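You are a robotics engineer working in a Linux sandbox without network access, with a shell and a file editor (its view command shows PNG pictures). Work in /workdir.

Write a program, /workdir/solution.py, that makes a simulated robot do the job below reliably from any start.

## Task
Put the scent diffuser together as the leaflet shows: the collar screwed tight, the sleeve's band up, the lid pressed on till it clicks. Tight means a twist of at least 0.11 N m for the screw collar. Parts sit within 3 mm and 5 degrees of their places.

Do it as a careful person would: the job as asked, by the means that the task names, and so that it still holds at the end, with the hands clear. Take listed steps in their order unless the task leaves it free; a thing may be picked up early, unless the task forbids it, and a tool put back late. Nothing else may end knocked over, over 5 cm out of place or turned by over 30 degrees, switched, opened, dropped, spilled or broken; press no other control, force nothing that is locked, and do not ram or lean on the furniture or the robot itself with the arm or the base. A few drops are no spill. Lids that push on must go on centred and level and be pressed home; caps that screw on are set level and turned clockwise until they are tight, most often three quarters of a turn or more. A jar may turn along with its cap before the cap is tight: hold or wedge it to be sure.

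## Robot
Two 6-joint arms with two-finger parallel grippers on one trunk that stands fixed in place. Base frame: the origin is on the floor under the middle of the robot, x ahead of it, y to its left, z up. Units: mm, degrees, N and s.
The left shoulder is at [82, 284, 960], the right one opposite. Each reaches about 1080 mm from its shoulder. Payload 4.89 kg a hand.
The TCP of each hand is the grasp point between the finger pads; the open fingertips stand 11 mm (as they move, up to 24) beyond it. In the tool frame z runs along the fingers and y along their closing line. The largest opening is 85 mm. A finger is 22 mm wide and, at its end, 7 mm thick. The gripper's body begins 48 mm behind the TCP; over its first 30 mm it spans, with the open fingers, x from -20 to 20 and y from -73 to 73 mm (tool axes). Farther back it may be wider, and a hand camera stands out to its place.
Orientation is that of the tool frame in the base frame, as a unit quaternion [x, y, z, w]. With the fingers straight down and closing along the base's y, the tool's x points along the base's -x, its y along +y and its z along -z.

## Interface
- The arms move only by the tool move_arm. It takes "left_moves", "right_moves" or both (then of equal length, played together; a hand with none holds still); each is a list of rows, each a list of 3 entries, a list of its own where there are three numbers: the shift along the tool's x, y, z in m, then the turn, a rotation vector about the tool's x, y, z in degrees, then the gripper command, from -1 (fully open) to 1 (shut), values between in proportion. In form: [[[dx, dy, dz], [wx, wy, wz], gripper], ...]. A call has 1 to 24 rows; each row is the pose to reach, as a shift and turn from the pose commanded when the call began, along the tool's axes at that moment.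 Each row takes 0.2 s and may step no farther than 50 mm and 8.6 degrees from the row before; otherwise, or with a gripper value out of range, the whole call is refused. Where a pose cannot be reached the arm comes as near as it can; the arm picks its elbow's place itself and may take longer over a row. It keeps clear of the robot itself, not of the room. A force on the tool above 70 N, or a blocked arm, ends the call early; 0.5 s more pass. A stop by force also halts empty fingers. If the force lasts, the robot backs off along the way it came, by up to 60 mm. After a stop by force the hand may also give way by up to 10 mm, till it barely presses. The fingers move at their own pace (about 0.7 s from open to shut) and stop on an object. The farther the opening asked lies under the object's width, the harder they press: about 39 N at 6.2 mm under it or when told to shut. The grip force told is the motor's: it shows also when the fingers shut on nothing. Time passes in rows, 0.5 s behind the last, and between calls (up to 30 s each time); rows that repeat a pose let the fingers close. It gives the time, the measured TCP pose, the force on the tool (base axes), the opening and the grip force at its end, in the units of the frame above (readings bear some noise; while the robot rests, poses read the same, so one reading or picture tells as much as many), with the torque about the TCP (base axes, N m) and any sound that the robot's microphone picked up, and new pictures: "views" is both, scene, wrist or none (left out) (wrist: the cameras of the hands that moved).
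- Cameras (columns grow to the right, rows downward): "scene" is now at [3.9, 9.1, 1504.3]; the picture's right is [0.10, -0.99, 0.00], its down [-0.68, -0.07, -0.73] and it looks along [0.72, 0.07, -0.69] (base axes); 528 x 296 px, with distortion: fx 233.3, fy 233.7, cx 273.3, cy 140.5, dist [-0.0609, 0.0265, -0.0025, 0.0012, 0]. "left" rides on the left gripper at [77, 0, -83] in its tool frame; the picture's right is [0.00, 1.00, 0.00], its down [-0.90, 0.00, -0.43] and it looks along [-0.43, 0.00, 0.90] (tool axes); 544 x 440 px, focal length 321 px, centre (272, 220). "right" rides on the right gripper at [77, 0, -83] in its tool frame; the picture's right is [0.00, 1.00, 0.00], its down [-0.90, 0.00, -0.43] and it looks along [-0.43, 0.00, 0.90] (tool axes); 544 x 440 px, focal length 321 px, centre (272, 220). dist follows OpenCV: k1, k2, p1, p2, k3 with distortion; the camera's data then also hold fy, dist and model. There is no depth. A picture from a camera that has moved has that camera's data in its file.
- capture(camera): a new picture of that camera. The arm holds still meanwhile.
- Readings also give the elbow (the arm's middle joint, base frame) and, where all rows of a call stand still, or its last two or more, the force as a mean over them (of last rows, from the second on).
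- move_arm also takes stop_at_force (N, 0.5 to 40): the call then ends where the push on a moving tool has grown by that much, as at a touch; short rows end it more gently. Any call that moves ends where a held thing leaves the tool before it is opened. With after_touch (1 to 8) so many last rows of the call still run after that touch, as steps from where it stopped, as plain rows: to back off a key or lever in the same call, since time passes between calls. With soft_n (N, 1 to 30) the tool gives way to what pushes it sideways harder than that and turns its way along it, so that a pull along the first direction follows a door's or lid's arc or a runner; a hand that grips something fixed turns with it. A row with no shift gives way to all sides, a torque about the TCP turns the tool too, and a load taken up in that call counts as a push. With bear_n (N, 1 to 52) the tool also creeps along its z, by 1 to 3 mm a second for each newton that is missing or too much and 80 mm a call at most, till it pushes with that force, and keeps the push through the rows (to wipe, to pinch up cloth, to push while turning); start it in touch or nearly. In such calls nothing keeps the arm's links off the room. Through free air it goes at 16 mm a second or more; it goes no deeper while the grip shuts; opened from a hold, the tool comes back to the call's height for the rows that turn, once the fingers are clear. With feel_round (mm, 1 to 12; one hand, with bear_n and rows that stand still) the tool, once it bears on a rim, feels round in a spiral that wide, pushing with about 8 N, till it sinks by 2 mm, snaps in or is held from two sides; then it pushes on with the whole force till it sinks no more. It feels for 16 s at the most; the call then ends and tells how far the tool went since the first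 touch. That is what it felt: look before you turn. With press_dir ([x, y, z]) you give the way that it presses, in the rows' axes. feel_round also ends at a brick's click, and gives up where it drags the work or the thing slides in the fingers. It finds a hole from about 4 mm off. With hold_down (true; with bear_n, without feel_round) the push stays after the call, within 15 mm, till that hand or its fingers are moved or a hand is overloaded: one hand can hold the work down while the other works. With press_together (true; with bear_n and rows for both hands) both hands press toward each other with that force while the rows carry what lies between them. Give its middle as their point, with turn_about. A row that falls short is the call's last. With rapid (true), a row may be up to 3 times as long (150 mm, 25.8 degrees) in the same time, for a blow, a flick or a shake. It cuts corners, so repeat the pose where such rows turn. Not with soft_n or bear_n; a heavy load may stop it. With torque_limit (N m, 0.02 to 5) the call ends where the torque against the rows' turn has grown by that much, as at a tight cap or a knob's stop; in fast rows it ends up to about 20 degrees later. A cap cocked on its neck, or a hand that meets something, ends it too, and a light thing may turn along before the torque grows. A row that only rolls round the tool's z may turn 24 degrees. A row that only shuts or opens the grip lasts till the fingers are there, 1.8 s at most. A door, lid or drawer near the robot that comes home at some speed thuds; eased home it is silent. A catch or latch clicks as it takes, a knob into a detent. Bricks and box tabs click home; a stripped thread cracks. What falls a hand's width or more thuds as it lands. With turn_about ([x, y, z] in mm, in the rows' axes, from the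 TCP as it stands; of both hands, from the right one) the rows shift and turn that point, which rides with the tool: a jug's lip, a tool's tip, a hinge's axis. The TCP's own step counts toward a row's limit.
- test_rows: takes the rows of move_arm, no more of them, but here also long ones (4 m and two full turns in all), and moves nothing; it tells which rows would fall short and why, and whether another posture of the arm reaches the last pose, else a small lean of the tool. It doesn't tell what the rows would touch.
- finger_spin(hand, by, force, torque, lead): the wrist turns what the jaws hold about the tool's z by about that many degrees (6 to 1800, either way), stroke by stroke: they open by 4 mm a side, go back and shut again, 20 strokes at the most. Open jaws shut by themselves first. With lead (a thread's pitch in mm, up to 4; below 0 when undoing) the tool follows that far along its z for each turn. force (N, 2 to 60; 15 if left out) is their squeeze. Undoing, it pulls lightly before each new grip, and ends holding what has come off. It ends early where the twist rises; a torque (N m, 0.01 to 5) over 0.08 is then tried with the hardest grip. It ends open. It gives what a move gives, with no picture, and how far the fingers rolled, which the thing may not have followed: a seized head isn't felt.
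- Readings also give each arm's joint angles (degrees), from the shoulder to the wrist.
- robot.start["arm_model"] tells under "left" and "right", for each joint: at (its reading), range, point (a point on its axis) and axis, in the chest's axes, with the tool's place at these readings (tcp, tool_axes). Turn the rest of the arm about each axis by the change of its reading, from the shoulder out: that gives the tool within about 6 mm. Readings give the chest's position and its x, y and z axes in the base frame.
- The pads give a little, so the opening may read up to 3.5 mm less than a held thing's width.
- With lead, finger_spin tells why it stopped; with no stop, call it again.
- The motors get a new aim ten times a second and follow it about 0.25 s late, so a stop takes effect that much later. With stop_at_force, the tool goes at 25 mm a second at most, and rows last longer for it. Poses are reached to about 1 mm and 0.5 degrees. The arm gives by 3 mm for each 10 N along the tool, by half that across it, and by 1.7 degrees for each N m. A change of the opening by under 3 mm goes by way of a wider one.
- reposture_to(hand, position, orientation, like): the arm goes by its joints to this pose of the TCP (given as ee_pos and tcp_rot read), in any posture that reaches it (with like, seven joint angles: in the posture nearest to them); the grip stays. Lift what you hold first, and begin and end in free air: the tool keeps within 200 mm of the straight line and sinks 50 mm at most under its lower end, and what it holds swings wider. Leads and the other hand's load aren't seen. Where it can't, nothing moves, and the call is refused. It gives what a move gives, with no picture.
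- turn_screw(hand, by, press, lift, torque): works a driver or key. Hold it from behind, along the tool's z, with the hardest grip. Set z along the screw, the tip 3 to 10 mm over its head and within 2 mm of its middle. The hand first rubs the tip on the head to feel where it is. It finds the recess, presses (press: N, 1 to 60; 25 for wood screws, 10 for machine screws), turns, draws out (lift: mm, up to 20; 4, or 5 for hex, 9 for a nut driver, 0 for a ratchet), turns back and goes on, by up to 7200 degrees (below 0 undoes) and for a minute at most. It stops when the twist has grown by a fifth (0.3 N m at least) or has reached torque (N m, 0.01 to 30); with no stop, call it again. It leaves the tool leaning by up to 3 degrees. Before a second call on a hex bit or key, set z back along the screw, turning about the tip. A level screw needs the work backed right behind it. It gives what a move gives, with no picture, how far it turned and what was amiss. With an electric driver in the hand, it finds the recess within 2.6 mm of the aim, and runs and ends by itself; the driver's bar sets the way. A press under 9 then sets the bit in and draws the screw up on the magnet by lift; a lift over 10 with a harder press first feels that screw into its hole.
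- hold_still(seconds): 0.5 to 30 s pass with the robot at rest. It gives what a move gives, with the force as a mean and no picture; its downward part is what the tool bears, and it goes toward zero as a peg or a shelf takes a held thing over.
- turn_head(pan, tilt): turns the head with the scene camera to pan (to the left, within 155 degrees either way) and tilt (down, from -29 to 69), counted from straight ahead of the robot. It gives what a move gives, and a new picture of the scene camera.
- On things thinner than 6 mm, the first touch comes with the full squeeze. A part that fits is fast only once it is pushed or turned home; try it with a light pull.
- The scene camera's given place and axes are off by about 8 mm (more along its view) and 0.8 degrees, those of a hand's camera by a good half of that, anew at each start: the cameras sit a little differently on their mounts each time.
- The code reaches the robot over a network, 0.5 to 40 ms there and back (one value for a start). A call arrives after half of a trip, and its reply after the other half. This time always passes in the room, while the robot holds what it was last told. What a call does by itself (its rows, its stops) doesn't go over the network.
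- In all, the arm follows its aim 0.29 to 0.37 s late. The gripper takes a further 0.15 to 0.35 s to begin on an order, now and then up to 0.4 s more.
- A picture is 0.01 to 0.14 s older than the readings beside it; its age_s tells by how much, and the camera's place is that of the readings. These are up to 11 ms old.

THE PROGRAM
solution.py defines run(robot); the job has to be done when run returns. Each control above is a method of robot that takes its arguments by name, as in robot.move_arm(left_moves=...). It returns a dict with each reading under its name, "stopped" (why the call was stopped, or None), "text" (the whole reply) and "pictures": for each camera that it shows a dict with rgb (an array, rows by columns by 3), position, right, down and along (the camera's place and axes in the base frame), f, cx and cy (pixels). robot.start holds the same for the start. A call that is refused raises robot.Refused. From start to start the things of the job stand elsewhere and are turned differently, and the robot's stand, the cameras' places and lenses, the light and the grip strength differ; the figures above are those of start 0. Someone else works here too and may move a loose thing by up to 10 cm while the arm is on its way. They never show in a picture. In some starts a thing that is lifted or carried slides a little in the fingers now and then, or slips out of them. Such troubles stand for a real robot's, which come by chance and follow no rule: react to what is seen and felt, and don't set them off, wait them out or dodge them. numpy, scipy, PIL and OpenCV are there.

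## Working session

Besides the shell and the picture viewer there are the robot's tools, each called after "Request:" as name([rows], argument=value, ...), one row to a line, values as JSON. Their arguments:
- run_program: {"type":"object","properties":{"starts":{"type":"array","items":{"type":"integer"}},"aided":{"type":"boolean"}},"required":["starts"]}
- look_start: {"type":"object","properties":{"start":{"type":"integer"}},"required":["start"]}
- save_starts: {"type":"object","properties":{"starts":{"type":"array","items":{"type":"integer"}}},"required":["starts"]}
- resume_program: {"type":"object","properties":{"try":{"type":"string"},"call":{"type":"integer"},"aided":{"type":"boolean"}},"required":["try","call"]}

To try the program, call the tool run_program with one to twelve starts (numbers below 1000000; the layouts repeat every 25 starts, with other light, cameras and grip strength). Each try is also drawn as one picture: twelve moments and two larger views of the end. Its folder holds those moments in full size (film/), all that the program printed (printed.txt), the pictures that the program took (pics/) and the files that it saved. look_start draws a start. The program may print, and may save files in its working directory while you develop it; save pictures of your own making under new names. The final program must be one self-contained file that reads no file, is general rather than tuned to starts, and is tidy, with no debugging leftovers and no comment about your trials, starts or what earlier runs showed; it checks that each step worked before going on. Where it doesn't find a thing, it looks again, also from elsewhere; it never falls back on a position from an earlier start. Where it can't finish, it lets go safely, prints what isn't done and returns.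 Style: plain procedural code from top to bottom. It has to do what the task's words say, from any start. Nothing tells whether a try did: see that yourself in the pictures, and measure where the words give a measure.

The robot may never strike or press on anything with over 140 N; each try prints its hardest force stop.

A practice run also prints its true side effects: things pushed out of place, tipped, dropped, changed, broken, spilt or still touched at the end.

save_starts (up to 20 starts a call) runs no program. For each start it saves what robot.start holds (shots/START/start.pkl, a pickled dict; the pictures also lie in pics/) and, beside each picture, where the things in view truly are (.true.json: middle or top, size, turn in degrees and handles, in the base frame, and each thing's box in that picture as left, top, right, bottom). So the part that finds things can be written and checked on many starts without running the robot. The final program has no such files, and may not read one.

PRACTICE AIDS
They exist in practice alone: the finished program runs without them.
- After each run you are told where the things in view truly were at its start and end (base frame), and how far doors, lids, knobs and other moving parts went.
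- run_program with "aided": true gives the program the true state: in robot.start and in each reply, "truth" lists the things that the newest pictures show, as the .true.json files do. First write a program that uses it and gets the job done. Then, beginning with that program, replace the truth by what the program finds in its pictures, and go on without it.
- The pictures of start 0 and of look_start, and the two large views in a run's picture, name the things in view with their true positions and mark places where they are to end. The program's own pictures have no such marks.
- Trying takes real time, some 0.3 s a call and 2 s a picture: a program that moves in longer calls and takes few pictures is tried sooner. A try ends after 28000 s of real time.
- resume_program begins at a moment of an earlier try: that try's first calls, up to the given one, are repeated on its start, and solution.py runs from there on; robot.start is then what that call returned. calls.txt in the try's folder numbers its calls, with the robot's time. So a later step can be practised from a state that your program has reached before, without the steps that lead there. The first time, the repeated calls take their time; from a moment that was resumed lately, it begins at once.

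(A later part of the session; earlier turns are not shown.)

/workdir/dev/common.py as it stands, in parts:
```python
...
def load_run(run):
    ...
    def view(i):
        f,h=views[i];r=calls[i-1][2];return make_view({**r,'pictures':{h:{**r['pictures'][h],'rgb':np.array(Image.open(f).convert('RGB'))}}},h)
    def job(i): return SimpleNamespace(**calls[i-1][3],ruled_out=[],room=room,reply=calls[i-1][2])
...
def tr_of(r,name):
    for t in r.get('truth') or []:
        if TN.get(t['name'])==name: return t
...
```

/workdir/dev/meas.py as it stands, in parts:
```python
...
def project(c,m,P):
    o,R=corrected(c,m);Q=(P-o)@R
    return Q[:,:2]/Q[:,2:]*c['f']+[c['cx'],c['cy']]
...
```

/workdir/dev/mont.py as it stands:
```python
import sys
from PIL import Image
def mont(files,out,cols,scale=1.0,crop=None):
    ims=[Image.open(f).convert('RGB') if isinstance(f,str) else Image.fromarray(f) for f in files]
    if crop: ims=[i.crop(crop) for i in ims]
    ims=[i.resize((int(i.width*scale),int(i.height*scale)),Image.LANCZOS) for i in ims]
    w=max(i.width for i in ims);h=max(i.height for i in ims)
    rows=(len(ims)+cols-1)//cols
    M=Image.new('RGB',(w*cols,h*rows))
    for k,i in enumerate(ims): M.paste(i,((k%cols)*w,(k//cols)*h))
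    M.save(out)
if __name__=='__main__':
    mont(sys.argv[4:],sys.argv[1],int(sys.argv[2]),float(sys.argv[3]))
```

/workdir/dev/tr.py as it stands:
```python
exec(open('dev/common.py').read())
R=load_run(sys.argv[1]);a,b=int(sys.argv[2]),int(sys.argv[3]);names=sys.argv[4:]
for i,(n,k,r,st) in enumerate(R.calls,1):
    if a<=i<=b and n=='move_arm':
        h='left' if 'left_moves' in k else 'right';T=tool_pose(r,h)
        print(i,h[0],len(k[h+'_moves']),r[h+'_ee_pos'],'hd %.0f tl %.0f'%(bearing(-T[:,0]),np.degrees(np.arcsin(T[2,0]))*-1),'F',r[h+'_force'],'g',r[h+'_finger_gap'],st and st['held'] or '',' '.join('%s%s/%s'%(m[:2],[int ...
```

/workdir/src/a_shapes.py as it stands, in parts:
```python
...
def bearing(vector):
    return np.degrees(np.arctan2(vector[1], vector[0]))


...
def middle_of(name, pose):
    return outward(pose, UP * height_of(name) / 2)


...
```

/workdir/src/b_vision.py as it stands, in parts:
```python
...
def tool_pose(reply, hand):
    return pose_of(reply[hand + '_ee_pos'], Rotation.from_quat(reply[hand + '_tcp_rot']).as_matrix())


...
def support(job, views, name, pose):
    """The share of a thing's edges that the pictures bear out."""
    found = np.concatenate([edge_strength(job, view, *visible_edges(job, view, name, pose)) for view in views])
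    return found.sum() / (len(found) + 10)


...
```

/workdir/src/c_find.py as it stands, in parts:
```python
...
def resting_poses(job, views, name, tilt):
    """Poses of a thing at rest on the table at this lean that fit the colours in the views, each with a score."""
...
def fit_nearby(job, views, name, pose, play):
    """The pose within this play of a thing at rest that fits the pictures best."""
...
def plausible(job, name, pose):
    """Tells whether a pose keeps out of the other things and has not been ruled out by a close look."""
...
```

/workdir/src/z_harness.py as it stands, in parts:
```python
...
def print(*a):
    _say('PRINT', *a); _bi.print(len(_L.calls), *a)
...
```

Request:
run_program(starts=[51,52,53,54,55,56], aided=true)

```text
start 51: the program ran to its end; ended at 932 s after 428 calls; force stops 0; side effects: none; picture: runs/024_start51/film.png
truly, at the start (base frame, mm): diffuser base middle [860.0, -49.0, 759.0], turned -97.0 degrees; square flask middle [728.0, -91.0, 773.0], turned 68.0 degrees; mist nozzle middle [859.0, 62.0, 782.0], turned 178.0 degrees; diffuser sleeve middle [934.0, -185.0, 787.0], turned 81.0 degrees; screw collar middle [704.0, 19.0, 747.0], turned -133.0 degrees; diffuser lid middle [784.0, -155.0, 754.0], turned -90.0 degrees; folded teal t-shirt middle [776.0, 252.0, 771.0], turned -89.0 degrees; face cloth middle [988.0, -462.0, 853.0], its own corners [[863.0, -335.0, 853.0], [859.0, -577.0, 854.0], [1104.0, -584.0, 853.0], [1109.0, -342.0, 854.0]], 100% lying open; folded teal t-shirt middle [774.0, 255.0, 750.0], turned -91.0 degrees
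truly, at the end (base frame, mm): diffuser base middle [859.0, -49.0, 759.0], turned -96.0 degrees; square flask middle [859.0, -49.0, 783.0], turned 83.0 degrees; mist nozzle middle [859.0, -49.0, 808.0], turned 168.0 degrees; diffuser sleeve middle [859.0, -50.0, 817.0], turned 91.0 degrees; screw collar middle [859.0, -49.0, 814.0], turned 26.0 degrees; diffuser lid middle [859.0, -50.0, 873.0], turned 3.0 degrees
91 Setback: the nozzle is no longer between the fingers
148 Setback: the fingers did not close on the collar as they should
175 Setback: the collar is no longer between the fingers
195 Setback: the collar lies the other way round
327 Setback: the sleeve is no longer between the fingers
380 Setback: the lid is no longer between the fingers
428 The diffuser is put together.

start 52: the program ran to its end; ended at 1601 s after 648 calls; force stops 0; side effects: none; picture: runs/024_start52/film.png
truly, at the start (base frame, mm): diffuser base middle [784.0, -31.0, 759.0], turned -48.0 degrees; square flask middle [692.0, -83.0, 773.0], turned 138.0 degrees; mist nozzle middle [930.0, -39.0, 782.0], turned 113.0 degrees; diffuser sleeve middle [805.0, -156.0, 787.0], turned 44.0 degrees; screw collar middle [617.0, 30.0, 747.0], turned 49.0 degrees; diffuser lid middle [686.0, 68.0, 754.0], turned -57.0 degrees; face cloth middle [619.0, -424.0, 853.0], its own corners [[622.0, -246.0, 853.0], [447.0, -414.0, 854.0], [616.0, -593.0, 853.0], [790.0, -424.0, 854.0]], 100% lying open
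truly, at the end (base frame, mm): diffuser base middle [780.0, -33.0, 759.0], turned -48.0 degrees; mist nozzle middle [780.0, -33.0, 808.0], turned 117.0 degrees; diffuser sleeve middle [781.0, -33.0, 817.0], turned 42.0 degrees; screw collar middle [780.0, -33.0, 814.0], turned 54.0 degrees; diffuser lid middle [687.0, 75.0, 754.0], turned -46.0 degrees; face cloth middle [619.0, -424.0, 853.0], its own corners [[622.0, -246.0, 853.0], [447.0, -414.0, 854.0], [616.0, -593.0, 853.0], [790.0, -424.0, 854.0]], 100% lying open; small spray bottle trigger middle [825.0, -541.0, 1030.0], turned to -0.0 degrees (shut 0.0, open 20.0); small spray bottle middle [803.0, -563.0, 962.0], turned -135.0 degrees
truly, parts that move: small spray bottle trigger turns from 0 (shut) to 20 (open) degrees: -0 at the start, -0 to -0 on the way, -0 at the end
93 Setback: the flask does not go in
135 Setback: the flask is no longer between the fingers
160 Setback: no hand can take hold of the flask
221 Setback: the flask does not go in
287 Setback: the nozzle is no longer between the fingers
344 Setback: the collar is no longer between the fingers
469 Setback: the sleeve is no longer between the fingers
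523 Setback: the lid is not where it was
542 Setback: the lid is not where it was
559 Setback: the lid is not where it was
575 Setback: the lid is not where it was
593 Setback: the lid does not sit as it should
614 Setback: the lid is not where it was
631 Setback: the lid is not where it was
644 Setback: no hand can take hold of the lid
648 Not done: set the lid on, press the lid home

start 53: the program ran to its end; ended at 854 s after 412 calls; force stops 0; side effects: none; picture: runs/024_start53/film.png
truly, at the start (base frame, mm): diffuser base middle [873.0, 122.0, 759.0], turned -54.0 degrees; square flask middle [840.0, -77.0, 773.0], turned 158.0 degrees; mist nozzle middle [939.0, 12.0, 782.0], turned 159.0 degrees; diffuser sleeve middle [776.0, 20.0, 787.0], turned -7.0 degrees; screw collar middle [753.0, 193.0, 747.0], turned -138.0 degrees; diffuser lid middle [915.0, -108.0, 754.0], turned -117.0 degrees; face cloth middle [655.0, -389.0, 853.0], its own corners [[657.0, -210.0, 853.0], [482.0, -379.0, 854.0], [651.0, -557.0, 853.0], [826.0, -389.0, 854.0]], 100% lying open
truly, at the end (base frame, mm): diffuser base middle [873.0, 122.0, 759.0], turned -54.0 degrees; mist nozzle middle [873.0, 122.0, 808.0], turned 160.0 degrees; diffuser sleeve middle [873.0, 122.0, 817.0], turned -2.0 degrees; screw collar middle [873.0, 122.0, 814.0], turned -123.0 degrees; diffuser lid middle [873.0, 122.0, 873.0], turned -107.0 degrees; face cloth middle [655.0, -389.0, 853.0], its own corners [[657.0, -210.0, 853.0], [482.0, -379.0, 854.0], [651.0, -557.0, 853.0], [826.0, -389.0, 854.0]], 100% lying open; small spray bottle trigger middle [860.0, -506.0, 1030.0], turned to -0.0 degrees (shut 0.0, open 20.0)
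truly, parts that move: small spray bottle trigger turns from 0 (shut) to 20 (open) degrees: -0 at the start, -0 to -0 on the way, -0 at the end
60 Setback: the flask is no longer between the fingers
147 Setback: the collar is no longer between the fingers
178 Setback: the fingers did not close on the collar as they should
298 Setback: the sleeve is no longer between the fingers
366 Setback: the lid is no longer between the fingers
412 The diffuser is put together.

start 54: the program ran to its end; ended at 859 s after 431 calls; force stops 0; side effects: none; picture: runs/024_start54/film.png
truly, at the start (base frame, mm): diffuser base middle [737.0, -72.0, 759.0], turned -81.0 degrees; square flask middle [712.0, 66.0, 773.0], turned 110.0 degrees; mist nozzle middle [974.0, 64.0, 782.0], turned -153.0 degrees; diffuser sleeve middle [865.0, -71.0, 787.0], turned -173.0 degrees; screw collar middle [788.0, 74.0, 747.0], turned -130.0 degrees; diffuser lid middle [864.0, 83.0, 754.0], turned -158.0 degrees; folded teal t-shirt middle [776.0, 252.0, 771.0], turned -89.0 degrees; folded teal t-shirt middle [774.0, 255.0, 750.0], turned -91.0 degrees
truly, at the end (base frame, mm): diffuser base middle [737.0, -71.0, 759.0], turned -81.0 degrees; diffuser sleeve middle [736.0, -71.0, 817.0], turned -165.0 degrees; diffuser lid middle [736.0, -71.0, 873.0], turned -168.0 degrees
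59 Setback: the flask is no longer between the fingers
118 Setback: the nozzle is no longer between the fingers
172 Setback: the collar is no longer between the fingers
313 Setback: the sleeve is no longer between the fingers
384 Setback: the lid is no longer between the fingers
431 The diffuser is put together.

start 55: the program ran to its end; ended at 864 s after 376 calls; force stops 0; side effects: none; picture: runs/024_start55/film.png
truly, at the start (base frame, mm): diffuser base middle [835.0, -115.0, 759.0], turned -123.0 degrees; square flask middle [719.0, -183.0, 773.0], turned -94.0 degrees; mist nozzle middle [912.0, -38.0, 782.0], turned 119.0 degrees; diffuser sleeve middle [718.0, 57.0, 787.0], turned 134.0 degrees; screw collar middle [654.0, 24.0, 747.0], turned -7.0 degrees; diffuser lid middle [780.0, -15.0, 754.0], turned -44.0 degrees; face cloth middle [619.0, -495.0, 853.0], its own corners [[622.0, -316.0, 853.0], [447.0, -485.0, 854.0], [616.0, -664.0, 853.0], [790.0, -495.0, 854.0]], 100% lying open; small spray bottle middle [803.0, -634.0, 962.0], turned -135.0 degrees
truly, at the end (base frame, mm): diffuser base middle [834.0, -112.0, 759.0], turned -123.0 degrees; square flask middle [834.0, -112.0, 783.0], turned -123.0 degrees; mist nozzle middle [834.0, -111.0, 808.0], turned 22.0 degrees; diffuser sleeve middle [718.0, 57.0, 787.0], turned 134.0 degrees; screw collar middle [773.0, -66.0, 747.0], turned -20.0 degrees; diffuser lid middle [780.0, -15.0, 754.0], turned -44.0 degrees; face cloth middle [636.0, -485.0, 853.0], its own corners [[664.0, -311.0, 853.0], [467.0, -450.0, 854.0], [607.0, -652.0, 853.0], [805.0, -511.0, 854.0]], 100% lying open
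57 Setback: the flask is no longer between the fingers
112 Setback: the nozzle is no longer between the fingers
135 Setback: the hand met something on its way to the nozzle
158 Setback: the hand met something on its way to the nozzle
183 Setback: the arm was stopped on its way: stopped in row 2 (right hand): the arm was blocked; the commanded pose is now the measured one
209 Setback: the arm was stopped on its way: stopped in row 2 (right hand): the arm was blocked; the commanded pose is now the measured one
272 Setback: the collar is no longer between the fingers
284 Setback: no hand can take hold of the collar
298 Setback: no hand can take hold of the collar
312 Setback: no hand can take hold of the collar
326 Setback: no hand can take hold of the collar
340 Setback: no hand can take hold of the collar
355 Setback: no hand can take hold of the collar
373 Setback: the collar is not where it was
376 Not done: set the collar on, screw the collar tight, set the sleeve on, set the lid on, press the lid home

start 56: the program ran to its end; ended at 1032 s after 461 calls; force stops 0; side effects: pressed on side bench with the arm or base; picture: runs/024_start56/film.png
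truly, at the start (base frame, mm): diffuser base middle [858.0, 110.0, 759.0], turned 20.0 degrees; square flask middle [728.0, 186.0, 773.0], turned -85.0 degrees; diffuser sleeve middle [877.0, -72.0, 787.0], turned -149.0 degrees; screw collar middle [738.0, -57.0, 747.0], turned 51.0 degrees; diffuser lid middle [660.0, 49.0, 754.0], turned -63.0 degrees; face cloth middle [655.0, -389.0, 853.0], its own corners [[657.0, -210.0, 853.0], [482.0, -379.0, 854.0], [651.0, -557.0, 853.0], [826.0, -389.0, 854.0]], 100% lying open; small spray bottle trigger middle [860.0, -506.0, 1030.0], turned to -0.0 degrees (shut 0.0, open 20.0); small spray bottle middle [839.0, -528.0, 962.0], turned -135.0 degrees
truly, at the end (base frame, mm): diffuser base middle [858.0, 109.0, 759.0], turned 20.0 degrees; diffuser sleeve middle [858.0, 109.0, 817.0], turned -147.0 degrees; diffuser lid middle [858.0, 109.0, 873.0], turned -53.0 degrees; face cloth middle [655.0, -389.0, 853.0], its own corners [[657.0, -210.0, 853.0], [482.0, -379.0, 854.0], [651.0, -557.0, 853.0], [826.0, -389.0, 854.0]], 100% lying open; small spray bottle trigger middle [860.0, -506.0, 1030.0], turned to -0.0 degrees (shut 0.0, open 20.0)
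truly, parts that move: small spray bottle trigger turns from 0 (shut) to 20 (open) degrees: -0 at the start, -0 to -0 on the way, -0 at the end
55 Setback: the flask is no longer between the fingers
121 Setback: the flask does not go in
149 Setback: the flask is not where it was
214 Setback: the nozzle is no longer between the fingers
267 Setback: the collar is no longer between the fingers
386 Setback: the sleeve is no longer between the fingers
461 The diffuser is put together.
```

```bash
cd /workdir; ls runs | grep 024; grep -v "search .* None" runs/024_start55/log.txt | cut -c1-175 | sed -n '28,100p'
```

```text
024_start51
024_start52
024_start53
024_start54
024_start55
024_start56
 89   208 follow_slide flask False [ 0.2 -0.3 -1.6] lean 0.5/1 yaw 0.1 0.65 
 91   211    call right [835.4, -114.7, 821.0] F [0.9, 0.0, 0.4] T [0.01, -0.01, -0.02] gap 32.0  the force on the tool changed by 
 92   213    call right [835.5, -114.8, 811.3] F [0.1, -0.8, -0.6] T [-0.01, -0.02, 0.05] gap 32.0   {'bear_n': 7}
 93   223 !! TRUTH base moved [-1.  3.  0.] to [834.0, -112.0, 759.0] tilt 0 -> 0 down 
 93   223    call right [834.4, -112.1, 803.0] F [1.5, -1.2, 1.3] T [-0.04, -0.08, 0.01] gap 32.0  it sank and bears again, or is h {'bear_n': 7, 'feel_round': 3}
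 93   223 insert flask off seat [-1.57  2.14 -0.77] 
 99   233 measure base [ 0.   0.7 -1.2] lean 0.0/0 yaw 0.1 0.82 
 99   233 check_seat flask off [-0.02  0.82  0.75] truth [-0.   1.5 -0.2] lean 0.5/0 yaw 0.2 
 99   233 plan_mounting nozzle ('right', 49, 15, 10) 
103   241 measure nozzle [ 0.5  1.1 -0.1] lean 0.0/0 0.76 
105   244 measure nozzle [ 0.5  1.1 -0.1] lean 0.0/0 0.79 
110   253 pick_up nozzle [ 0.5  0.2 -0.1] lean 0.2/1 gap 11.9 
111   255 INJECT nozzle row 6 of 10 call 2
112   258 !! TRUTH nozzle slid [ -16.2 -101.5  129.1] to [892.0, -203.0, 749.0] tilt 1 -> 86 down [ 0.18 -0.01  0.98]
112   258 PRINT Setback: the nozzle is no longer between the fingers
124   279 search nozzle [1.2 0.5 0.1] lean 97.5/96 0.66 (7s)
124   279 plan_mounting nozzle ('right', 163, 1, 40) 
128   295 measure base [-0.   0.9 -1.2] lean 0.0/0 yaw -0.1 0.79 
132   302 measure nozzle [0.9 0.7 0.4] lean 96.6/96 0.75 
134   306 measure nozzle [ 1.   0.7 -0. ] lean 96.9/96 0.79 
135   310    call right [855.8, -240.9, 806.1] F [0.1, 0.1, 0.2] T [0.0, 0.01, 0.03] gap 32.2  the arm was blocked; the command 
135   310 PRINT Setback: the hand met something on its way to the nozzle
147   334 search nozzle [ 1.   0.7 -0.6] lean 96.5/96 0.65 (7s)
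147   334 plan_mounting nozzle ('right', 162, 1, 40) 
151   349 measure base [-0.1  0.8 -1.2] lean 0.0/0 yaw -0.2 0.80 
155   357 measure nozzle [1.  0.6 0.1] lean 96.6/96 0.74 
157   361 measure nozzle [ 1.1  0.6 -0.3] lean 96.9/96 0.79 
158   365    call right [856.8, -240.3, 806.4] F [0.3, 0.2, 0.6] T [0.01, 0.01, 0.0] gap 31.4  the arm was blocked; the command 
158   365 PRINT Setback: the hand met something on its way to the nozzle
170   389 search nozzle [0.9 0.7 0.3] lean 95.5/96 0.66 (8s)
170   389 plan_mounting nozzle ('right', 157, 1, 35) 
174   405 measure base [-0.1  0.6 -1.2] lean 0.0/0 yaw 0.8 0.80 
178   413 measure nozzle [ 1.1  0.7 -0.3] lean 96.5/96 0.74 
180   417 measure nozzle [ 1.1  0.6 -0.5] lean 96.7/96 0.78 
183   425    call right [858.9, -240.9, 777.5] F [0.0, -0.4, -0.1] T [0.0, 0.03, -0.04] gap 32.1  the arm was blocked; the command 
183   425 PRINT Setback: the arm was stopped on its way: stopped in row 2 (right hand): the arm was blocked; the commanded pose is now the measured one
196   449 search nozzle [0.9 0.6 0.4] lean 95.8/96 0.67 (8s)
196   449 plan_mounting nozzle ('right', 159, 1, 35) 
200   466 measure base [-0.   0.7 -1.2] lean 0.0/0 yaw 0.4 0.80 
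204   474 measure nozzle [ 1.2  0.8 -0.4] lean 96.6/96 0.74 
206   478 measure nozzle [ 1.2  0.7 -0.4] lean 96.5/96 0.78 
209   486    call right [860.0, -243.9, 778.0] F [0.1, 0.3, 0.0] T [0.01, -0.03, 0.01] gap 31.5  the arm was blocked; the command 
209   486 PRINT Setback: the arm was stopped on its way: stopped in row 2 (right hand): the arm was blocked; the commanded pose is now the measured one
221   509 search nozzle [ 1.   0.6 -0.1] lean 96.5/96 0.66 (8s)
221   509 plan_mounting nozzle ('right', 162, 1, 30) 
225   526 measure base [-0.2  0.8 -1.2] lean 0.0/0 yaw 0.1 0.79 
229   534 measure nozzle [ 1.   0.7 -0.1] lean 96.7/96 0.73 
231   538 measure nozzle [ 1.   0.7 -0.2] lean 96.6/96 0.77 
238   548 pick_up nozzle [-0.   1.6  0.8] lean 96.6/95 gap 11.9 
243   561 follow_slide nozzle False [-1.   0.4 -0.2] lean 0.3/2 0.38 
243   561 measure base [-0.2  1.9 -1.2] lean 0.0/0 yaw -0.7 0.65 
249   568 follow_slide nozzle False [-0.6 -0.2  0.3] lean 0.4/2 0.49 
255   578    call right [810.6, -103.6, 840.5] F [0.6, -0.9, 0.3] T [0.02, -0.02, 0.0] gap 11.9  the force on the tool changed by 
255   578 insert nozzle off seat [-0.23 -0.06  1.13] 
261   592 measure base [-0.   0.6 -1.2] lean 0.0/0 yaw -0.4 0.82 
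261   592 check_seat nozzle off [0.33 1.18 0.82] truth [ 0.3  0.8 -0.1] lean 0.3/0 
261   592 plan_mounting collar ('right', 91, 405, 10) 
265   600 measure collar [0.5 0.7 0.2] lean 0.0/0 0.88 
267   604 measure collar [0.6 0.7 0.1] lean 0.0/0 0.88 
270   610 pick_up collar [ 0.4  1.  -0.9] lean 0.0/0 gap 27.7 
271   613 INJECT collar row 9 of 16 call 2
272   617 !! TRUTH collar slid [ 53.9  67.2 119.9] to [773.0, -66.0, 747.0] tilt 0 -> 0 down [ 0.17 -0.    0.99]
272   617    call right [831.6, -112.3, 895.2] F [-0.6, 0.7, -0.2] T [0.02, 0.0, 0.0] gap 0.1 thud  
272   617 PRINT Setback: the collar is no longer between the fingers
284   638 search collar [0.4 0.5 0.1] lean 0.0/0 0.93 
284   638 plan_mounting collar None 
284   638 PRINT Setback: no hand can take hold of the collar
298   675 search collar [0.9 0.6 0.5] lean 180.0/0 0.91 
298   675 plan_mounting collar None 
298   675 PRINT Setback: no hand can take hold of the collar
312   711 search collar [-0.3  0.   7.9] lean 90.4/0 0.66 (5s)
312   711 plan_mounting collar None 
312   711 PRINT Setback: no hand can take hold of the collar
```

```bash
cd /workdir && grep -v "search .* None" runs/024_start56/log.txt | cut -c1-175 | sed -n '12,75p'
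```

```text
 39   112 plan_mounting flask ('left', 65, 6, 0) 
 43   121 measure base [ 0.2 -0.5  0.8] lean 0.0/0 yaw -0.9 0.78 
 47   129 measure flask [ 0.4 -1.2  0.7] lean 0.0/0 yaw 1.1 0.77 
 49   133 measure flask [ 0.5 -1.2  0.7] lean 0.0/0 yaw 0.8 0.79 
 54   142 pick_up flask [ 0.5 -0.   0.7] lean 0.4/0 yaw -0.3 gap 31.9 
 54   142 INJECT flask row 3 of 8 call 1
 55   144 PRINT Setback: the flask is no longer between the fingers
 67   167 search flask [ 0.8 -0.6  0.7] lean 91.3/90 yaw 15.8 0.85 (10s)
 67   167 plan_mounting flask ('left', 215, 188, 20) 
 71   186 measure base [ 0.3 -0.6  0.8] lean 0.0/0 yaw -0.6 0.78 
 75   193 measure flask [ 0.7 -0.5  0.6] lean 91.2/90 yaw 18.1 0.79 
 78   203 measure flask [ 0.5 -0.5  0.9] lean 91.0/90 yaw 31.3 0.81 
 81   210 pick_up flask [ 0.5 -0.5  0.9] lean 91.0/90 yaw 4.8 gap 31.9 
 85   219 follow_slide flask False [-0.7 -0.7  0.9] lean 0.2/1 yaw -0.2 0.66 
 85   219 measure base [-0.8 -0.   0.8] lean 0.0/0 yaw -0.0 0.75 
 87   222 follow_slide flask False [-1.1 -0.6 -0.2] lean 0.2/1 yaw 0.3 0.69 
 92   230    call left [844.2, 105.0, 832.9] F [0.1, 0.0, -0.2] T [-0.03, 0.0, -0.01] gap 31.9  the arm was blocked (forearm on  
 93   232    call left [844.1, 105.1, 823.5] F [-0.2, 0.6, 0.2] T [0.01, 0.03, 0.0] gap 31.9   {'bear_n': 7}
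 94   233    call left [845.2, 104.8, 824.7] F [0.2, 0.9, -0.7] T [-0.01, 0.04, -0.02] gap 31.9  the arm was blocked (forearm on  {'bear_n': 7, 'feel_round': 3}
 97   237 follow_slide flask False [-1.3  0.  -0.2] lean 1.4/2 yaw -0.6 0.63 
 97   237 measure base [-0.8 -0.1  0.8] lean 0.0/0 yaw -0.5 0.77 
101   243 follow_slide flask False [-1.  -0.   0.8] lean 0.3/1 yaw -0.6 0.69 
106   250    call left [843.9, 104.6, 820.5] F [-0.1, -0.5, -1.2] T [0.0, -0.03, -0.03] gap 31.9  the arm was blocked (forearm on  
107   252    call left [846.7, 103.6, 826.3] F [-1.0, 0.1, -0.3] T [0.01, 0.05, 0.0] gap 31.9  the arm was blocked (forearm on  {'bear_n': 7}
108   253    call left [848.6, 103.4, 828.5] F [0.1, -0.6, -0.5] T [-0.02, 0.03, 0.02] gap 31.9  the arm was blocked (forearm on  {'bear_n': 7, 'feel_round': 3}
112   259 follow_slide flask False [-0.5 -0.5  0.1] lean 0.1/1 yaw -0.5 0.69 
112   259 measure base [-1.1 -0.2  0.8] lean 0.0/0 yaw -1.6 0.75 
114   262 follow_slide flask False [-1.2 -0.7  0.7] lean 0.1/1 yaw -0.5 0.72 
119   270    call left [844.6, 105.4, 833.1] F [-0.7, -0.5, -0.8] T [-0.03, 0.02, -0.03] gap 31.9  the arm was blocked (forearm on  
120   272    call left [844.8, 105.7, 823.3] F [0.3, -0.7, -0.4] T [0.03, 0.0, -0.02] gap 31.9   {'bear_n': 7}
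121   273    call left [846.3, 105.2, 825.2] F [0.0, -0.2, -0.5] T [-0.01, -0.05, 0.03] gap 31.9  the arm was blocked (forearm on  {'bear_n': 7, 'feel_round': 3}
121   273 PRINT Setback: the flask does not go in
127   286 follow_slide flask False [-0.6  0.6  1.1] lean 90.0/89 yaw 2.6 0.53 
133   295    call left [795.0, 4.6, 773.1] F [1.1, 0.8, 0.6] T [-0.01, -0.05, 0.01] gap 31.9  the force on the tool changed by 
135   298 set_down done 
145   317 search flask [14.4 -8.1 -0. ] lean 89.7/90 yaw -38.2 0.74 (18s)
145   317 plan_mounting flask None 
145   317 plan_stopover flask namespace(cost=np.float64(51.535302604962254), hand='left', heading=np.float64(-28.976560454923884), tilt=0) [744.48   3.95 755.65] [0.5  0.87 0.
149   344 measure flask None 0.53 
149   344 PRINT Setback: the flask is not where it was
161   366 search flask [ 1.2 -1.1  0.9] lean 90.3/90 yaw 29.9 0.80 (21s)
161   366 plan_mounting flask ('right', 146, 150, -45) 
166   402 measure base [-0.4 -0.1 -1.1] lean 0.0/0 yaw -0.3 0.76 
170   410 measure flask [-0.2  0.3 -0.5] lean 89.6/90 yaw 24.5 0.81 
175   422 measure flask [-0.2  0.2 -0.3] lean 89.6/90 yaw 12.6 0.80 
178   429 pick_up flask [-0.3  0.1 -0.3] lean 89.6/90 yaw 3.9 gap 32.1 
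183   441 follow_slide flask False [-0.2  0.   0.6] lean 0.4/1 yaw -0.5 0.86 
183   441 measure base [-0.   0.2 -1.1] lean 0.0/0 yaw -0.3 0.64 
185   444 follow_slide flask False [0.1 0.  0.5] lean 0.4/0 yaw -0.5 0.85 
187   447    call right [847.8, 106.2, 823.7] F [-0.6, 0.5, -0.7] T [-0.03, 0.02, 0.03] gap 32.1  the force on the tool changed by 
188   449    call right [847.6, 106.2, 806.8] F [-0.2, -0.3, 0.3] T [0.0, -0.01, 0.05] gap 32.1   {'bear_n': 7}
188   449 insert flask off seat [0.52 0.23 1.86] 
194   461 measure base [-0.7 -0.1 -1.1] lean 0.0/0 yaw -20.1 0.72 
194   461 check_seat flask off [-1.33 -1.02  0.58] truth [-2.  -1.2 -0.3] lean 1.6/0 yaw -18.2 
194   461 plan_mounting nozzle ('left', 89, 345, 25) 
200   477 measure base [ 0.2 -0.6  0.8] lean 0.0/0 yaw -1.3 0.76 
204   485 measure nozzle [-0.  -1.4  1.4] lean 0.0/0 0.79 
206   489 measure nozzle [-0.  -1.5  1.3] lean 0.0/0 0.81 
213   500 pick_up nozzle [ 0.9 -0.6  1.3] lean 0.1/1 gap 11.7 
213   500 INJECT nozzle row 4 of 9 call 1
214   503 PRINT Setback: the nozzle is no longer between the fingers
226   525 search nozzle [ 1.2 -0.7  1.5] lean 0.0/0 0.83 
226   525 plan_mounting nozzle ('left', 82, 345, 25) 
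230   535 measure base [-0.  -0.6  0.8] lean 0.0/0 yaw -2.2 0.77 
```

```bash
cd /workdir && python3 - <<'EOF'
exec(open('dev/common.py').read())
for run,ids in (('024_start56',(92,94,106)),('024_start55',(135,183))):
    R=load_run(run)
    for i in ids:
        n,k,r,st=R.calls[i-1];h='left' if 'left_moves' in k else 'right';T=tool_pose(r,h)
        print(run,i,r['stopped'],'\n  tcp',r[h+'_ee_pos'],'z',T[:3,2],'elbow',r[h+'_elbow'],'joints',r[h+'_joint angles'],'wrist',T[:3,3]-242*T[:3,2])
EOF
sed -n '1,200p' runs/024_start52/log.txt | grep -v "search .* None" | cut -c1-170 | sed -n '18,75p'
```

```text
024_start56 92 stopped in row 12 (left hand): the arm was blocked (forearm on something outside); the commanded pose is now the measured one 
  tcp [844.2, 105.0, 832.9] z [ 0.9   0.31 -0.31] elbow [416.1, 260.4, 1125.8] joints [23.3, 67.1, 0.0, 74.6, 207.5, 129.9, -163.5] wrist [627.25  29.33 908.87]
024_start56 94 stopped in row 3 (left hand): the arm was blocked (forearm on something outside); the commanded pose is now the measured one 
  tcp [845.2, 104.8, 824.7] z [ 0.9   0.31 -0.3 ] elbow [421.5, 257.7, 1114.8] joints [23.3, 68.6, 0.0, 73.5, 208.7, 129.9, -163.5] wrist [627.32  29.26 898.08]
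024_start56 106 stopped in row 13 (left hand): the arm was blocked (forearm on something outside); the commanded pose is now the measured one 
  tcp [843.9, 104.6, 820.5] z [ 0.89  0.32 -0.32] elbow [420.9, 257.6, 1116.7] joints [23.4, 68.5, 0.0, 73.8, 207.8, 130.0, -163.3] wrist [627.51  28.33 897.45]
024_start55 135 stopped in row 15 (right hand): the arm was blocked; the commanded pose is now the measured one 
  tcp [855.8, -240.9, 806.1] z [ 0.67  0.01 -0.74] elbow [388.6, -390.8, 1227.2] joints [3.7, 51.1, 0.0, 91.2, 184.4, 92.0, 2.4] wrist [ 692.93 -243.13  985.07]
024_start55 183 stopped in row 2 (right hand): the arm was blocked; the commanded pose is now the measured one 
  tcp [858.9, -240.9, 777.5] z [ 0.58  0.01 -0.82] elbow [395.3, -393.3, 1217.0] joints [3.5, 52.7, 0.0, 87.6, 175.2, 91.2, 1.9] wrist [ 719.56 -244.35  975.33]
 58   162 !! TRUTH flask slid [22.4  1.9 -9.8] to [764.0, -46.0, 813.0] tilt 2 -> 46 down [0. 0. 1.]
 59   162 follow_slide flask True [ 5.7  4.3 -2. ] lean 0.1/46 yaw -3.8 0.54 
 62   167 follow_slide flask False [ 5.7  4.1 -2.8] lean 0.1/46 yaw -3.8 0.53 
 62   167 measure base [-1.9 -1.1 -0.5] lean 0.0/0 yaw -4.0 0.67 
 68   175 follow_slide flask False [ 5.3  3.7 -2.3] lean 0.1/46 yaw -3.7 0.54 
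 69   177    call right [796.0, -18.7, 850.1] F [2.6, 0.9, 1.0] T [0.02, -0.09, -0.01] gap 18.0  the force on the tool changed by 
 70   179    call right [796.3, -18.7, 849.5] F [5.0, 0.3, 6.0] T [-0.04, -0.05, 0.02] gap 18.0   {'bear_n': 7}
 71   184 !! TRUTH flask slid [ 1.7 -0.6 -2.9] to [780.0, -35.0, 804.0] tilt 46 -> 51 down [0.01 0.   1.  ]
 71   184    call right [799.3, -18.2, 843.7] F [0.9, 0.1, 1.5] T [-0.04, -0.03, -0.01] gap 17.4  it sank and bears again, or is h {'bear_n': 7, 'feel_round': 3}
 74   188 follow_slide flask False [ 6.1  5.9 -4.7] lean 0.0/52 yaw -4.9 0.45 
 74   188 measure base [-2.1 -0.9 -0.5] lean 0.0/0 yaw -4.6 0.67 
 76   191 follow_slide flask False [ 6.3  5.7 -4.5] lean 0.2/52 yaw -4.4 0.43 
 77   193    call right [796.0, -19.1, 847.4] F [0.8, 2.0, 0.1] T [0.04, -0.05, 0.03] gap 17.4  the force on the tool changed by 
 78   195    call right [796.3, -18.9, 846.4] F [3.4, 4.7, 5.3] T [0.08, -0.03, 0.05] gap 17.4   {'bear_n': 7}
 79   205 !! TRUTH base moved [-2. -2.  0.] to [782.0, -33.0, 759.0] tilt 0 -> 0 down 
 79   205 !! TRUTH flask slid [ 2.2  0.1 -6.4] to [779.0, -33.0, 804.0] tilt 51 -> 66 down [-0.02 -0.    1.  ]
 79   205    call right [800.3, -13.5, 836.4] F [0.4, 0.7, 1.0] T [0.01, 0.01, -0.01] gap 17.4  it sank and bears again, or is h {'bear_n': 7, 'feel_round': 3}
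 82   210 follow_slide flask True [ 9.9  8.8 -1.8] lean 0.3/65 yaw -3.7 0.40 
 84   213 follow_slide flask False [ 9.7  9.1 -1.3] lean 0.3/65 yaw -3.7 0.37 
 84   213 measure base [-2.7 -0.9 -0.5] lean 0.0/0 yaw -5.0 0.63 
 88   221 measure base [-1.8  0.6 -0.5] lean 0.0/0 yaw 0.3 0.59 
 89   224 !! TRUTH flask slid [-1.5  0.6  3.6] to [771.0, -40.0, 832.0] tilt 66 -> 57 down [ 0.01 -0.    1.  ]
 90   225 follow_slide flask False [8.9 7.3 2.8] lean 0.1/57 yaw -4.8 0.44 
 90   225 measure base [-2.6 -0.9 -0.5] lean 0.0/0 yaw -2.7 0.64 
 92   229    call right [792.0, -21.8, 846.8] F [0.5, 0.9, -0.8] T [0.04, 0.05, 0.0] gap 17.4  the force on the tool changed by 
 93   230 follow_slide flask True [7.5 6.4 0.5] lean 0.1/59 yaw -4.8 0.49 
 93   230 PRINT Setback: the flask does not go in
 97   238 follow_slide flask False [8.8 5.4 0.5] lean 0.1/59 yaw -4.2 0.46 
102   245    call right [682.7, -24.0, 808.1] F [0.4, -0.7, -0.4] T [0.01, -0.06, -0.03] gap 17.4  the force on the tool changed by 
104   249 set_down done 
115   269 search flask [-2.2  0.8 -0.2] lean 90.6/90 yaw -32.7 0.82 (11s)
115   269 plan_mounting flask ('left', 154, 37, -45) 
121   296 measure base [-0.8 -0.3  0.1] lean 0.0/0 yaw -0.1 0.74 
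125   305 measure flask [-0.4 -0.1  0.7] lean 91.0/90 yaw -11.9 0.77 
127   309 measure flask [-0.2 -0.1  0.4] lean 90.3/90 yaw 34.9 0.79 
134   321 pick_up flask [-0.5  0.3  0.4] lean 90.3/90 yaw -38.7 gap 32.2 
135   323 !! TRUTH lid moved [1. 7. 0.] to [687.0, 75.0, 754.0] tilt 0 -> 0 down 
135   323 PRINT Setback: the flask is no longer between the fingers
160   382 search flask [-1.1  2.9 -1.4] lean 91.2/90 yaw -33.5 0.59 (10s)
160   382 plan_mounting flask None 
160   382 PRINT Setback: no hand can take hold of the flask
172   418 search flask [-21.7   3.9  -0.1] lean 91.3/90 yaw 23.3 0.59 (10s)
172   418 plan_mounting flask ('right', 197, 358, 35) 
176   438 measure base [-2.4 -0.3 -0.5] lean 0.0/0 yaw 0.4 0.80 
180   446 measure flask [-16.5   1.2   0.2] lean 93.0/90 yaw -36.8 0.56 
182   450 measure flask [-16.    1.2  -0.1] lean 93.2/90 yaw 41.3 0.59 
188   461 !! TRUTH collar moved [-2.  6.  0.] to [615.0, 36.0, 747.0] tilt 0 -> 0 down 
188   461 pick_up flask [-16.    1.5  -0.1] lean 93.2/90 yaw 9.6 gap 32.0 
193   473 follow_slide flask True [-6.3  7.7 25.9] lean 0.2/175 yaw 0.1 0.47 
195   476 follow_slide flask True [-12.1  14.1   9.5] lean 0.3/175 yaw 0.7 0.42 
198   481 follow_slide flask True [-15.6  18.1   8. ] lean 0.3/175 yaw 0.7 0.34 
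200   484 follow_slide flask True [-18.3  21.1 -17. ] lean 0.2/175 yaw 0.1 0.49 
203   488 follow_slide flask True [-18.6  22.4 -43.1] lean 0.2/175 yaw 0.1 0.52 
205   491 follow_slide flask False [-18.6  22.4 -43.5] lean 0.2/175 yaw 0.1 0.29 
205   491 measure base [-1.2  2.1 -0.5] lean 0.0/0 yaw 0.5 0.72 
206   495 !! TRUTH flask slid [ 1.  -0.5  2.5] to [763.0, -62.0, 931.0] tilt 90 -> 130 down [-0. -0.  1.]
209   501 measure base [-2.4  0.1 -0.5] lean 0.0/0 yaw 0.1 0.75 
212   511 !! TRUTH flask slid [-2.2  0.2  2.5] to [762.0, -70.0, 874.0] tilt 130 -> 171 down [-0.85 -0.    0.53]
```

View /workdir/runs/024_start56/film.png

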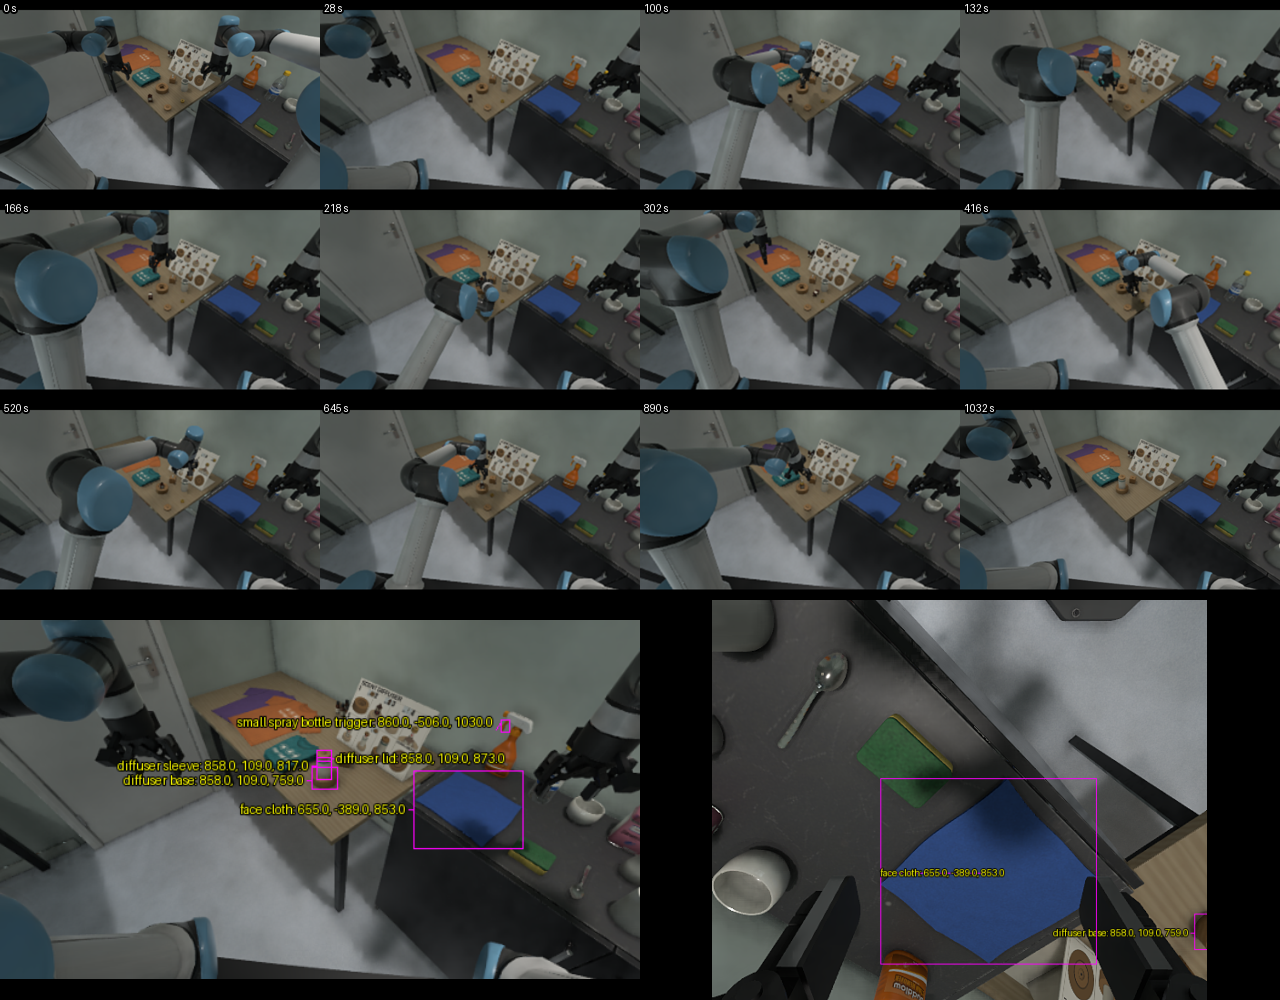

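```bash
cd /workdir && grep -v "search .* None" runs/024_start52/log.txt | cut -c1-170 | awk '$1>=505' | head -60; echo; grep -v "search .* None" runs/024_start51/log.txt | cut -c1-170 | awk '$1>=135 && $1<=215'; echo;  grep -v "search .* None" runs/024_start53/log.txt | cut -c1-170 | awk '$1>=145 && $1<=200'
```

```text
506  1143 follow_slide sleeve False [-1.8 -0.9  0.3] lean 0.2/0 0.87 
511  1150    call right [779.1, -32.5, 882.2] F [-0.7, 0.1, 0.4] T [0.01, 0.0, 0.01] gap 55.5  the force on the tool changed by 
512  1151    call right [779.3, -32.6, 877.3] F [-0.8, 1.0, -1.1] T [-0.04, 0.07, 0.0] gap 55.5   {'bear_n': 7}
512  1151 insert sleeve off seat [1.25 0.3  2.51] 
518  1163 measure base [-2.2  0.1 -0.5] lean 0.0/0 yaw -33.5 0.81 
518  1163 check_seat sleeve off [ 1.51 -0.05 -0.21] truth [-1.7  0.1  0. ] lean 0.2/0 
518  1163 plan_mounting lid ('right', 1, 28, 0) 
523  1174 measure lid [-1.4 -0.6  0. ] lean 0.0/0 0.74 
523  1174 gone lid [-1.2 -7.9  1.4] lean 0.0/0 1 
523  1174 PRINT Setback: the lid is not where it was
535  1197 search lid [-1.7 -0.1 -3.2] lean 180.0/0 0.65 (33s)
535  1197 plan_mounting lid None 
535  1197 plan_stopover lid namespace(cost=np.float64(111.31879391717163), hand='left', heading=np.float64(389.99999994091155), tilt=-50) [775.2  128.52 767.6 ] [0.87 0.5
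542  1243 measure lid None 0.41 
542  1243 PRINT Setback: the lid is not where it was
555  1266 search lid [ 0.9 -1.3  1.8] lean 153.5/0 0.57 (23s)
555  1266 plan_mounting lid None 
555  1266 plan_stopover lid namespace(cost=np.float64(78.48807048549082), hand='left', heading=np.float64(-26.472413227582187), tilt=-20) [775.2  128.52 767.6 ] [0.87 0.5
559  1298 measure lid None 0.44 
559  1298 PRINT Setback: the lid is not where it was
571  1320 search lid [0.4 0.6 1.8] lean 153.8/0 0.54 (26s)
571  1320 plan_mounting lid None 
571  1320 plan_stopover lid namespace(cost=np.float64(91.5902474254386), hand='left', heading=np.float64(56.92115443064765), tilt=-20) [775.2  128.52 767.6 ] [0.87 0.5  0
575  1356 measure lid None 0.44 
575  1356 PRINT Setback: the lid is not where it was
588  1379 search lid [  89.6 -106.4  118.2] lean 0.0/0 0.55 (25s)
593  1414 measure base [-0.4 -0.3  0.1] lean 0.0/0 yaw -33.5 0.71 
593  1414 PRINT Setback: the lid does not sit as it should
606  1437 search lid [  89.7 -105.5  119.4] lean 0.0/0 0.55 (23s)
606  1437 plan_mounting lid ('left', 27, -22, 0) 
610  1470 measure base [-0.4 -0.4  0.1] lean 0.0/0 yaw -42.5 0.70 
614  1478 measure lid None 0.37 
614  1478 PRINT Setback: the lid is not where it was
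626  1500 search lid [-0.7 -1.3  0.6] lean 153.8/0 0.55 (33s)
626  1500 plan_mounting lid None 
626  1500 plan_stopover lid namespace(cost=np.float64(93.99697750836259), hand='left', heading=np.float64(-115.44736855146536), tilt=-35) [651.01  28.33 767.6 ] [-0.5  -0
631  1540 measure lid None 0.43 
631  1540 PRINT Setback: the lid is not where it was
644  1563 search lid [ 341.3 -491.5    1.6] lean 153.0/0 0.55 (28s)
644  1563 plan_mounting lid None 
644  1563 PRINT Setback: no hand can take hold of the lid
648  1601 PRINT Not done: set the lid on, press the lid home
648  1601 END cpu 370

139   300 measure base [-1.5 -0.3 -0.6] lean 0.0/0 yaw 0.6 0.74 
139   300 check_seat nozzle off [ 1.22 -0.1   0.39] truth [-0.3 -0.4  0. ] lean 0.1/0 
139   300 plan_mounting collar ('right', 20, 390, 0) 
143   308 measure collar [-0.4 -0.1  0.5] lean 0.0/0 0.86 
145   312 measure collar [-0.4 -0.1  0.5] lean 0.0/0 0.85 
146   316 !! TRUTH collar moved [ 31. -94.   0.] to [735.0, -75.0, 747.0] tilt 0 -> 0 down 
148   319 PRINT Setback: the fingers did not close on the collar as they should
160   340 search collar [ 0.2 -0.2  0.1] lean 0.0/0 0.88 
160   340 plan_mounting collar ('right', 21, 360, 0) 
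164   352 measure base [-1.4 -0.4 -0.6] lean 0.0/0 yaw 0.4 0.74 
168   360 measure collar [-0.2 -0.   0.7] lean 0.0/0 0.85 
170   363 measure collar [-0.1 -0.   0.7] lean 0.0/0 0.87 
173   370 pick_up collar [-0.1  0.3 -0.3] lean 0.1/0 gap 28.0 
174   372 INJECT collar row 6 of 11 call 2
175   375 !! TRUTH collar slid [ 78.8  -4.2 127. ] to [781.0, -65.0, 748.0] tilt 0 -> 180 down [-0. -0.  1.]
175   375    call right [858.4, -49.4, 894.1] F [-1.7, -0.1, -0.7] T [-0.05, 0.01, 0.0] gap 0.2 thud  
175   375 PRINT Setback: the collar is no longer between the fingers
187   397 search collar [-0.4 -0.9 -0.9] lean 0.0/180 0.88 
187   397 plan_mounting collar ('right', 32, 15, 0) 
191   408 measure base [-1.6 -0.2 -0.6] lean 0.0/0 yaw 0.9 0.74 
195   415 measure collar [-0.4 -0.9 -0.6] lean 0.0/180 0.73 
195   415 PRINT Setback: the collar lies the other way round
207   438 search collar [-0.2 -0.9 -0.7] lean 180.0/180 0.90 
207   438 plan_mounting collar None 
207   438 plan_stopover collar namespace(cost=np.float64(149.66561246068954), hand='right', heading=np.float64(-179.99999976579363), tilt=-55) [712.61  18.68 753.05] [0. 
211   453 measure collar [-0.3 -1.1  0. ] lean 180.0/180 0.88 
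213   459 measure collar [-0.3 -1.1  0. ] lean 180.0/180 0.89 

146   307 pick_up collar [ 0.9 -0.2  0.5] lean 0.3/0 gap 28.1 
146   307 INJECT collar row 7 of 11 call 1
147   310 PRINT Setback: the collar is no longer between the fingers
161   332 search collar [ 0.4 -0.7  0.7] lean 0.0/0 0.88 
161   332 plan_mounting collar ('left', 37, 330, 0) 
165   343 measure base [-0.5 -0.5  0.1] lean 0.0/0 yaw -0.1 0.73 
169   351 measure collar [ 0.1 -0.5  1.9] lean 0.0/0 0.84 
171   355 measure collar [ 0.  -0.5  1.9] lean 0.0/0 0.84 
172   359 !! TRUTH collar moved [76. -3.  0.] to [827.0, 190.0, 747.0] tilt 0 -> 0 down 
178   366 PRINT Setback: the fingers did not close on the collar as they should
191   388 search collar [-0.1 -1.6  1.2] lean 0.0/0 0.87 
191   388 plan_mounting collar ('left', 50, 300, 0) 
195   398 measure base [-0.4 -0.5  0.1] lean 0.0/0 yaw 1.6 0.73 
199   406 measure collar [ 0.1 -1.3  1.1] lean 0.0/0 0.84 
```

```bash
cd /workdir && python3 dev/tr.py 024_start52 128 138 flask lid; grep -E "INJECT|TRUTH" runs/024_start52/log.txt | head -5 | cut -c1-150; cat > dev/tmp.py <<'EOF'
exec(open('dev/common.py').read())
ims=[]
for run,end in (('024_start56',145),('024_start52',160)):
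    R=load_run(run);idx=[i for i in sorted(R.views) if i<=end][-5:]
    V=[R.view(i) for i in idx];job=R.job(idx[-1]);job.things.pop('flask',None)
    t=[tr_of(R.calls[i-1][2],'flask') for i in idx];t=[x for x in t if x][-1];print(t)
    out=[]
    for score,pose in resting_poses(job,V,'flask',90):
        p=fit_nearby(job,V,'flask',pose,9);s=support(job,V,'flask',p)
        out.append((s+score/3,'%.2f hd %.0f'%(score,bearing(pose[:,2])),(middle_of('flask',pose)-t['centre']).round(0),(middle_of('flask',p)-t['centre']).round(1),bearing(p[:,2]).round(),'%.2f'%s,plausible(job,'flask',p)))
    for o in sorted(out,key=lambda o:-o[0])[:5]: print(*o[1:])
    for v in V:
        o=(project(job,v,np.array(t['centre'],float))-55).astype(int)
        ims.append(np.array(Image.fromarray(v.rgb).crop((*o,*(o+110))).resize((240,240),Image.BICUBIC))[::-1,::-1])
mont(ims,'dev/o.png',5)
EOF
python3 dev/tmp.py
```

```text
128 l 15 [674.0, -22.6, 772.9] hd 36 tl -45 F [0.4, 0.0, 0.0] g 52.3  fl[653, -38, 756]/90 li[686, 68, 754]/0    
129 l 4 [671.5, -24.6, 767.4] hd 36 tl -45 F [0.5, -0.1, -0.2] g 52.3  fl[653, -38, 756]/90 li[686, 68, 754]/0    
130 l 2 [671.4, -24.5, 767.5] hd 36 tl -45 F [-0.4, 0.4, 0.1] g 52.3  fl[653, -38, 756]/90 li[686, 68, 754]/0    
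131 l 2 [671.4, -24.5, 767.5] hd 36 tl -45 F [0.5, -0.6, 0.3] g 52.3  fl[653, -38, 756]/90 li[686, 68, 754]/0    
132 l 2 [670.6, -24.5, 766.8] hd 36 tl -45 F [-0.5, -0.5, 0.7] g 52.3  fl[653, -38, 756]/90 li[686, 68, 754]/0    
133 l 2 [670.7, -24.4, 767.5] hd 37 tl -45 F [-0.1, 0.0, 0.7] g 52.3  fl[653, -38, 756]/90 li[686, 68, 754]/0    
134 l 2 [670.8, -24.3, 767.4] hd 37 tl -45 F [-0.2, 0.4, 0.2] g 32.2  fl[653, -38, 756]/90 li[686, 68, 754]/0    
135 l 9 [670.9, -24.2, 866.1] hd 37 tl -45 F [-0.6, 0.2, 1.1] g 0.0 flask fl[663, 33, 756]/90 li[687, 75, 754]/0    
136 l 2 [670.9, -24.2, 866.1] hd 37 tl -45 F [0.5, -0.2, -0.1] g 13.7  fl[663, 33, 756]/90 li[687, 75, 754]/0    
137 l 8 [710.5, 5.7, 916.7] hd 37 tl -45 F [-0.2, 0.0, -0.2] g 13.7  fl[663, 33, 756]/90 li[687, 75, 754]/0    
138 l 19 [626.4, 96.6, 1089.9] hd -70 tl -0 F [-0.1, -0.7, -0.6] g 85.4  fl[663, 33, 756]/90 li[687, 75, 754]/0    
 56   156 INJECT flask row 2 of 8 call 1
 58   162 !! TRUTH flask slid [22.4  1.9 -9.8] to [764.0, -46.0, 813.0] tilt 2 -> 46 down [0. 0. 1.]
 71   184 !! TRUTH flask slid [ 1.7 -0.6 -2.9] to [780.0, -35.0, 804.0] tilt 46 -> 51 down [0.01 0.   1.  ]
 79   205 !! TRUTH base moved [-2. -2.  0.] to [782.0, -33.0, 759.0] tilt 0 -> 0 down 
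 79   205 !! TRUTH flask slid [ 2.2  0.1 -6.4] to [779.0, -33.0, 804.0] tilt 51 -> 66 down [-0.02 -0.    1.  ]
{'name': 'square flask', 'centre': [809.0, -4.0, 756.0], 'size': [32.0, 32.0, 66.0], 'yaw': 60.0, 'tilt': 90, 'foot_top_z': [740.0, 772.0]}
0.33 hd -20 [ 4.  1. -0.] [14.4 -8.1 -0. ] -29.0 0.74 True
0.32 hd -40 [ 4. -3. -0.] [14.3 -8.5 -0.2] -31.0 0.73 True
0.17 hd 160 [ 16. -15.  -0.] [ 5.8 -4.2 -0.4] 152.0 0.66 True
0.27 hd -60 [ -4. -11.  -0.] [-3.  -2.1 -0.7] -48.0 0.54 True
0.29 hd 0 [ 4.  9. -0.] [-3.4  1.4  0. ] -10.0 0.51 True
{'name': 'square flask', 'centre': [663.0, 33.0, 756.0], 'size': [32.0, 32.0, 66.0], 'yaw': 111.0, 'tilt': 90, 'foot_top_z': [740.0, 772.0]}
0.29 hd 0 [ 1.  3. -0.] [-1.6  0.5 -0. ] -7.0 0.83 False
0.27 hd -20 [ 1.  3. -0.] [-1.7  0.4 -0. ] -8.0 0.83 False
0.23 hd 20 [ 1. 11. -0.] [-5.7  1.4  0.5] 12.0 0.59 False
0.23 hd -40 [ 1. -5. -0.] [-1.1  2.9 -1.4] -28.0 0.59 True
0.18 hd 180 [-31.  15.  -0.] [-21.5   3.9   0.2] 178.0 0.59 False
```

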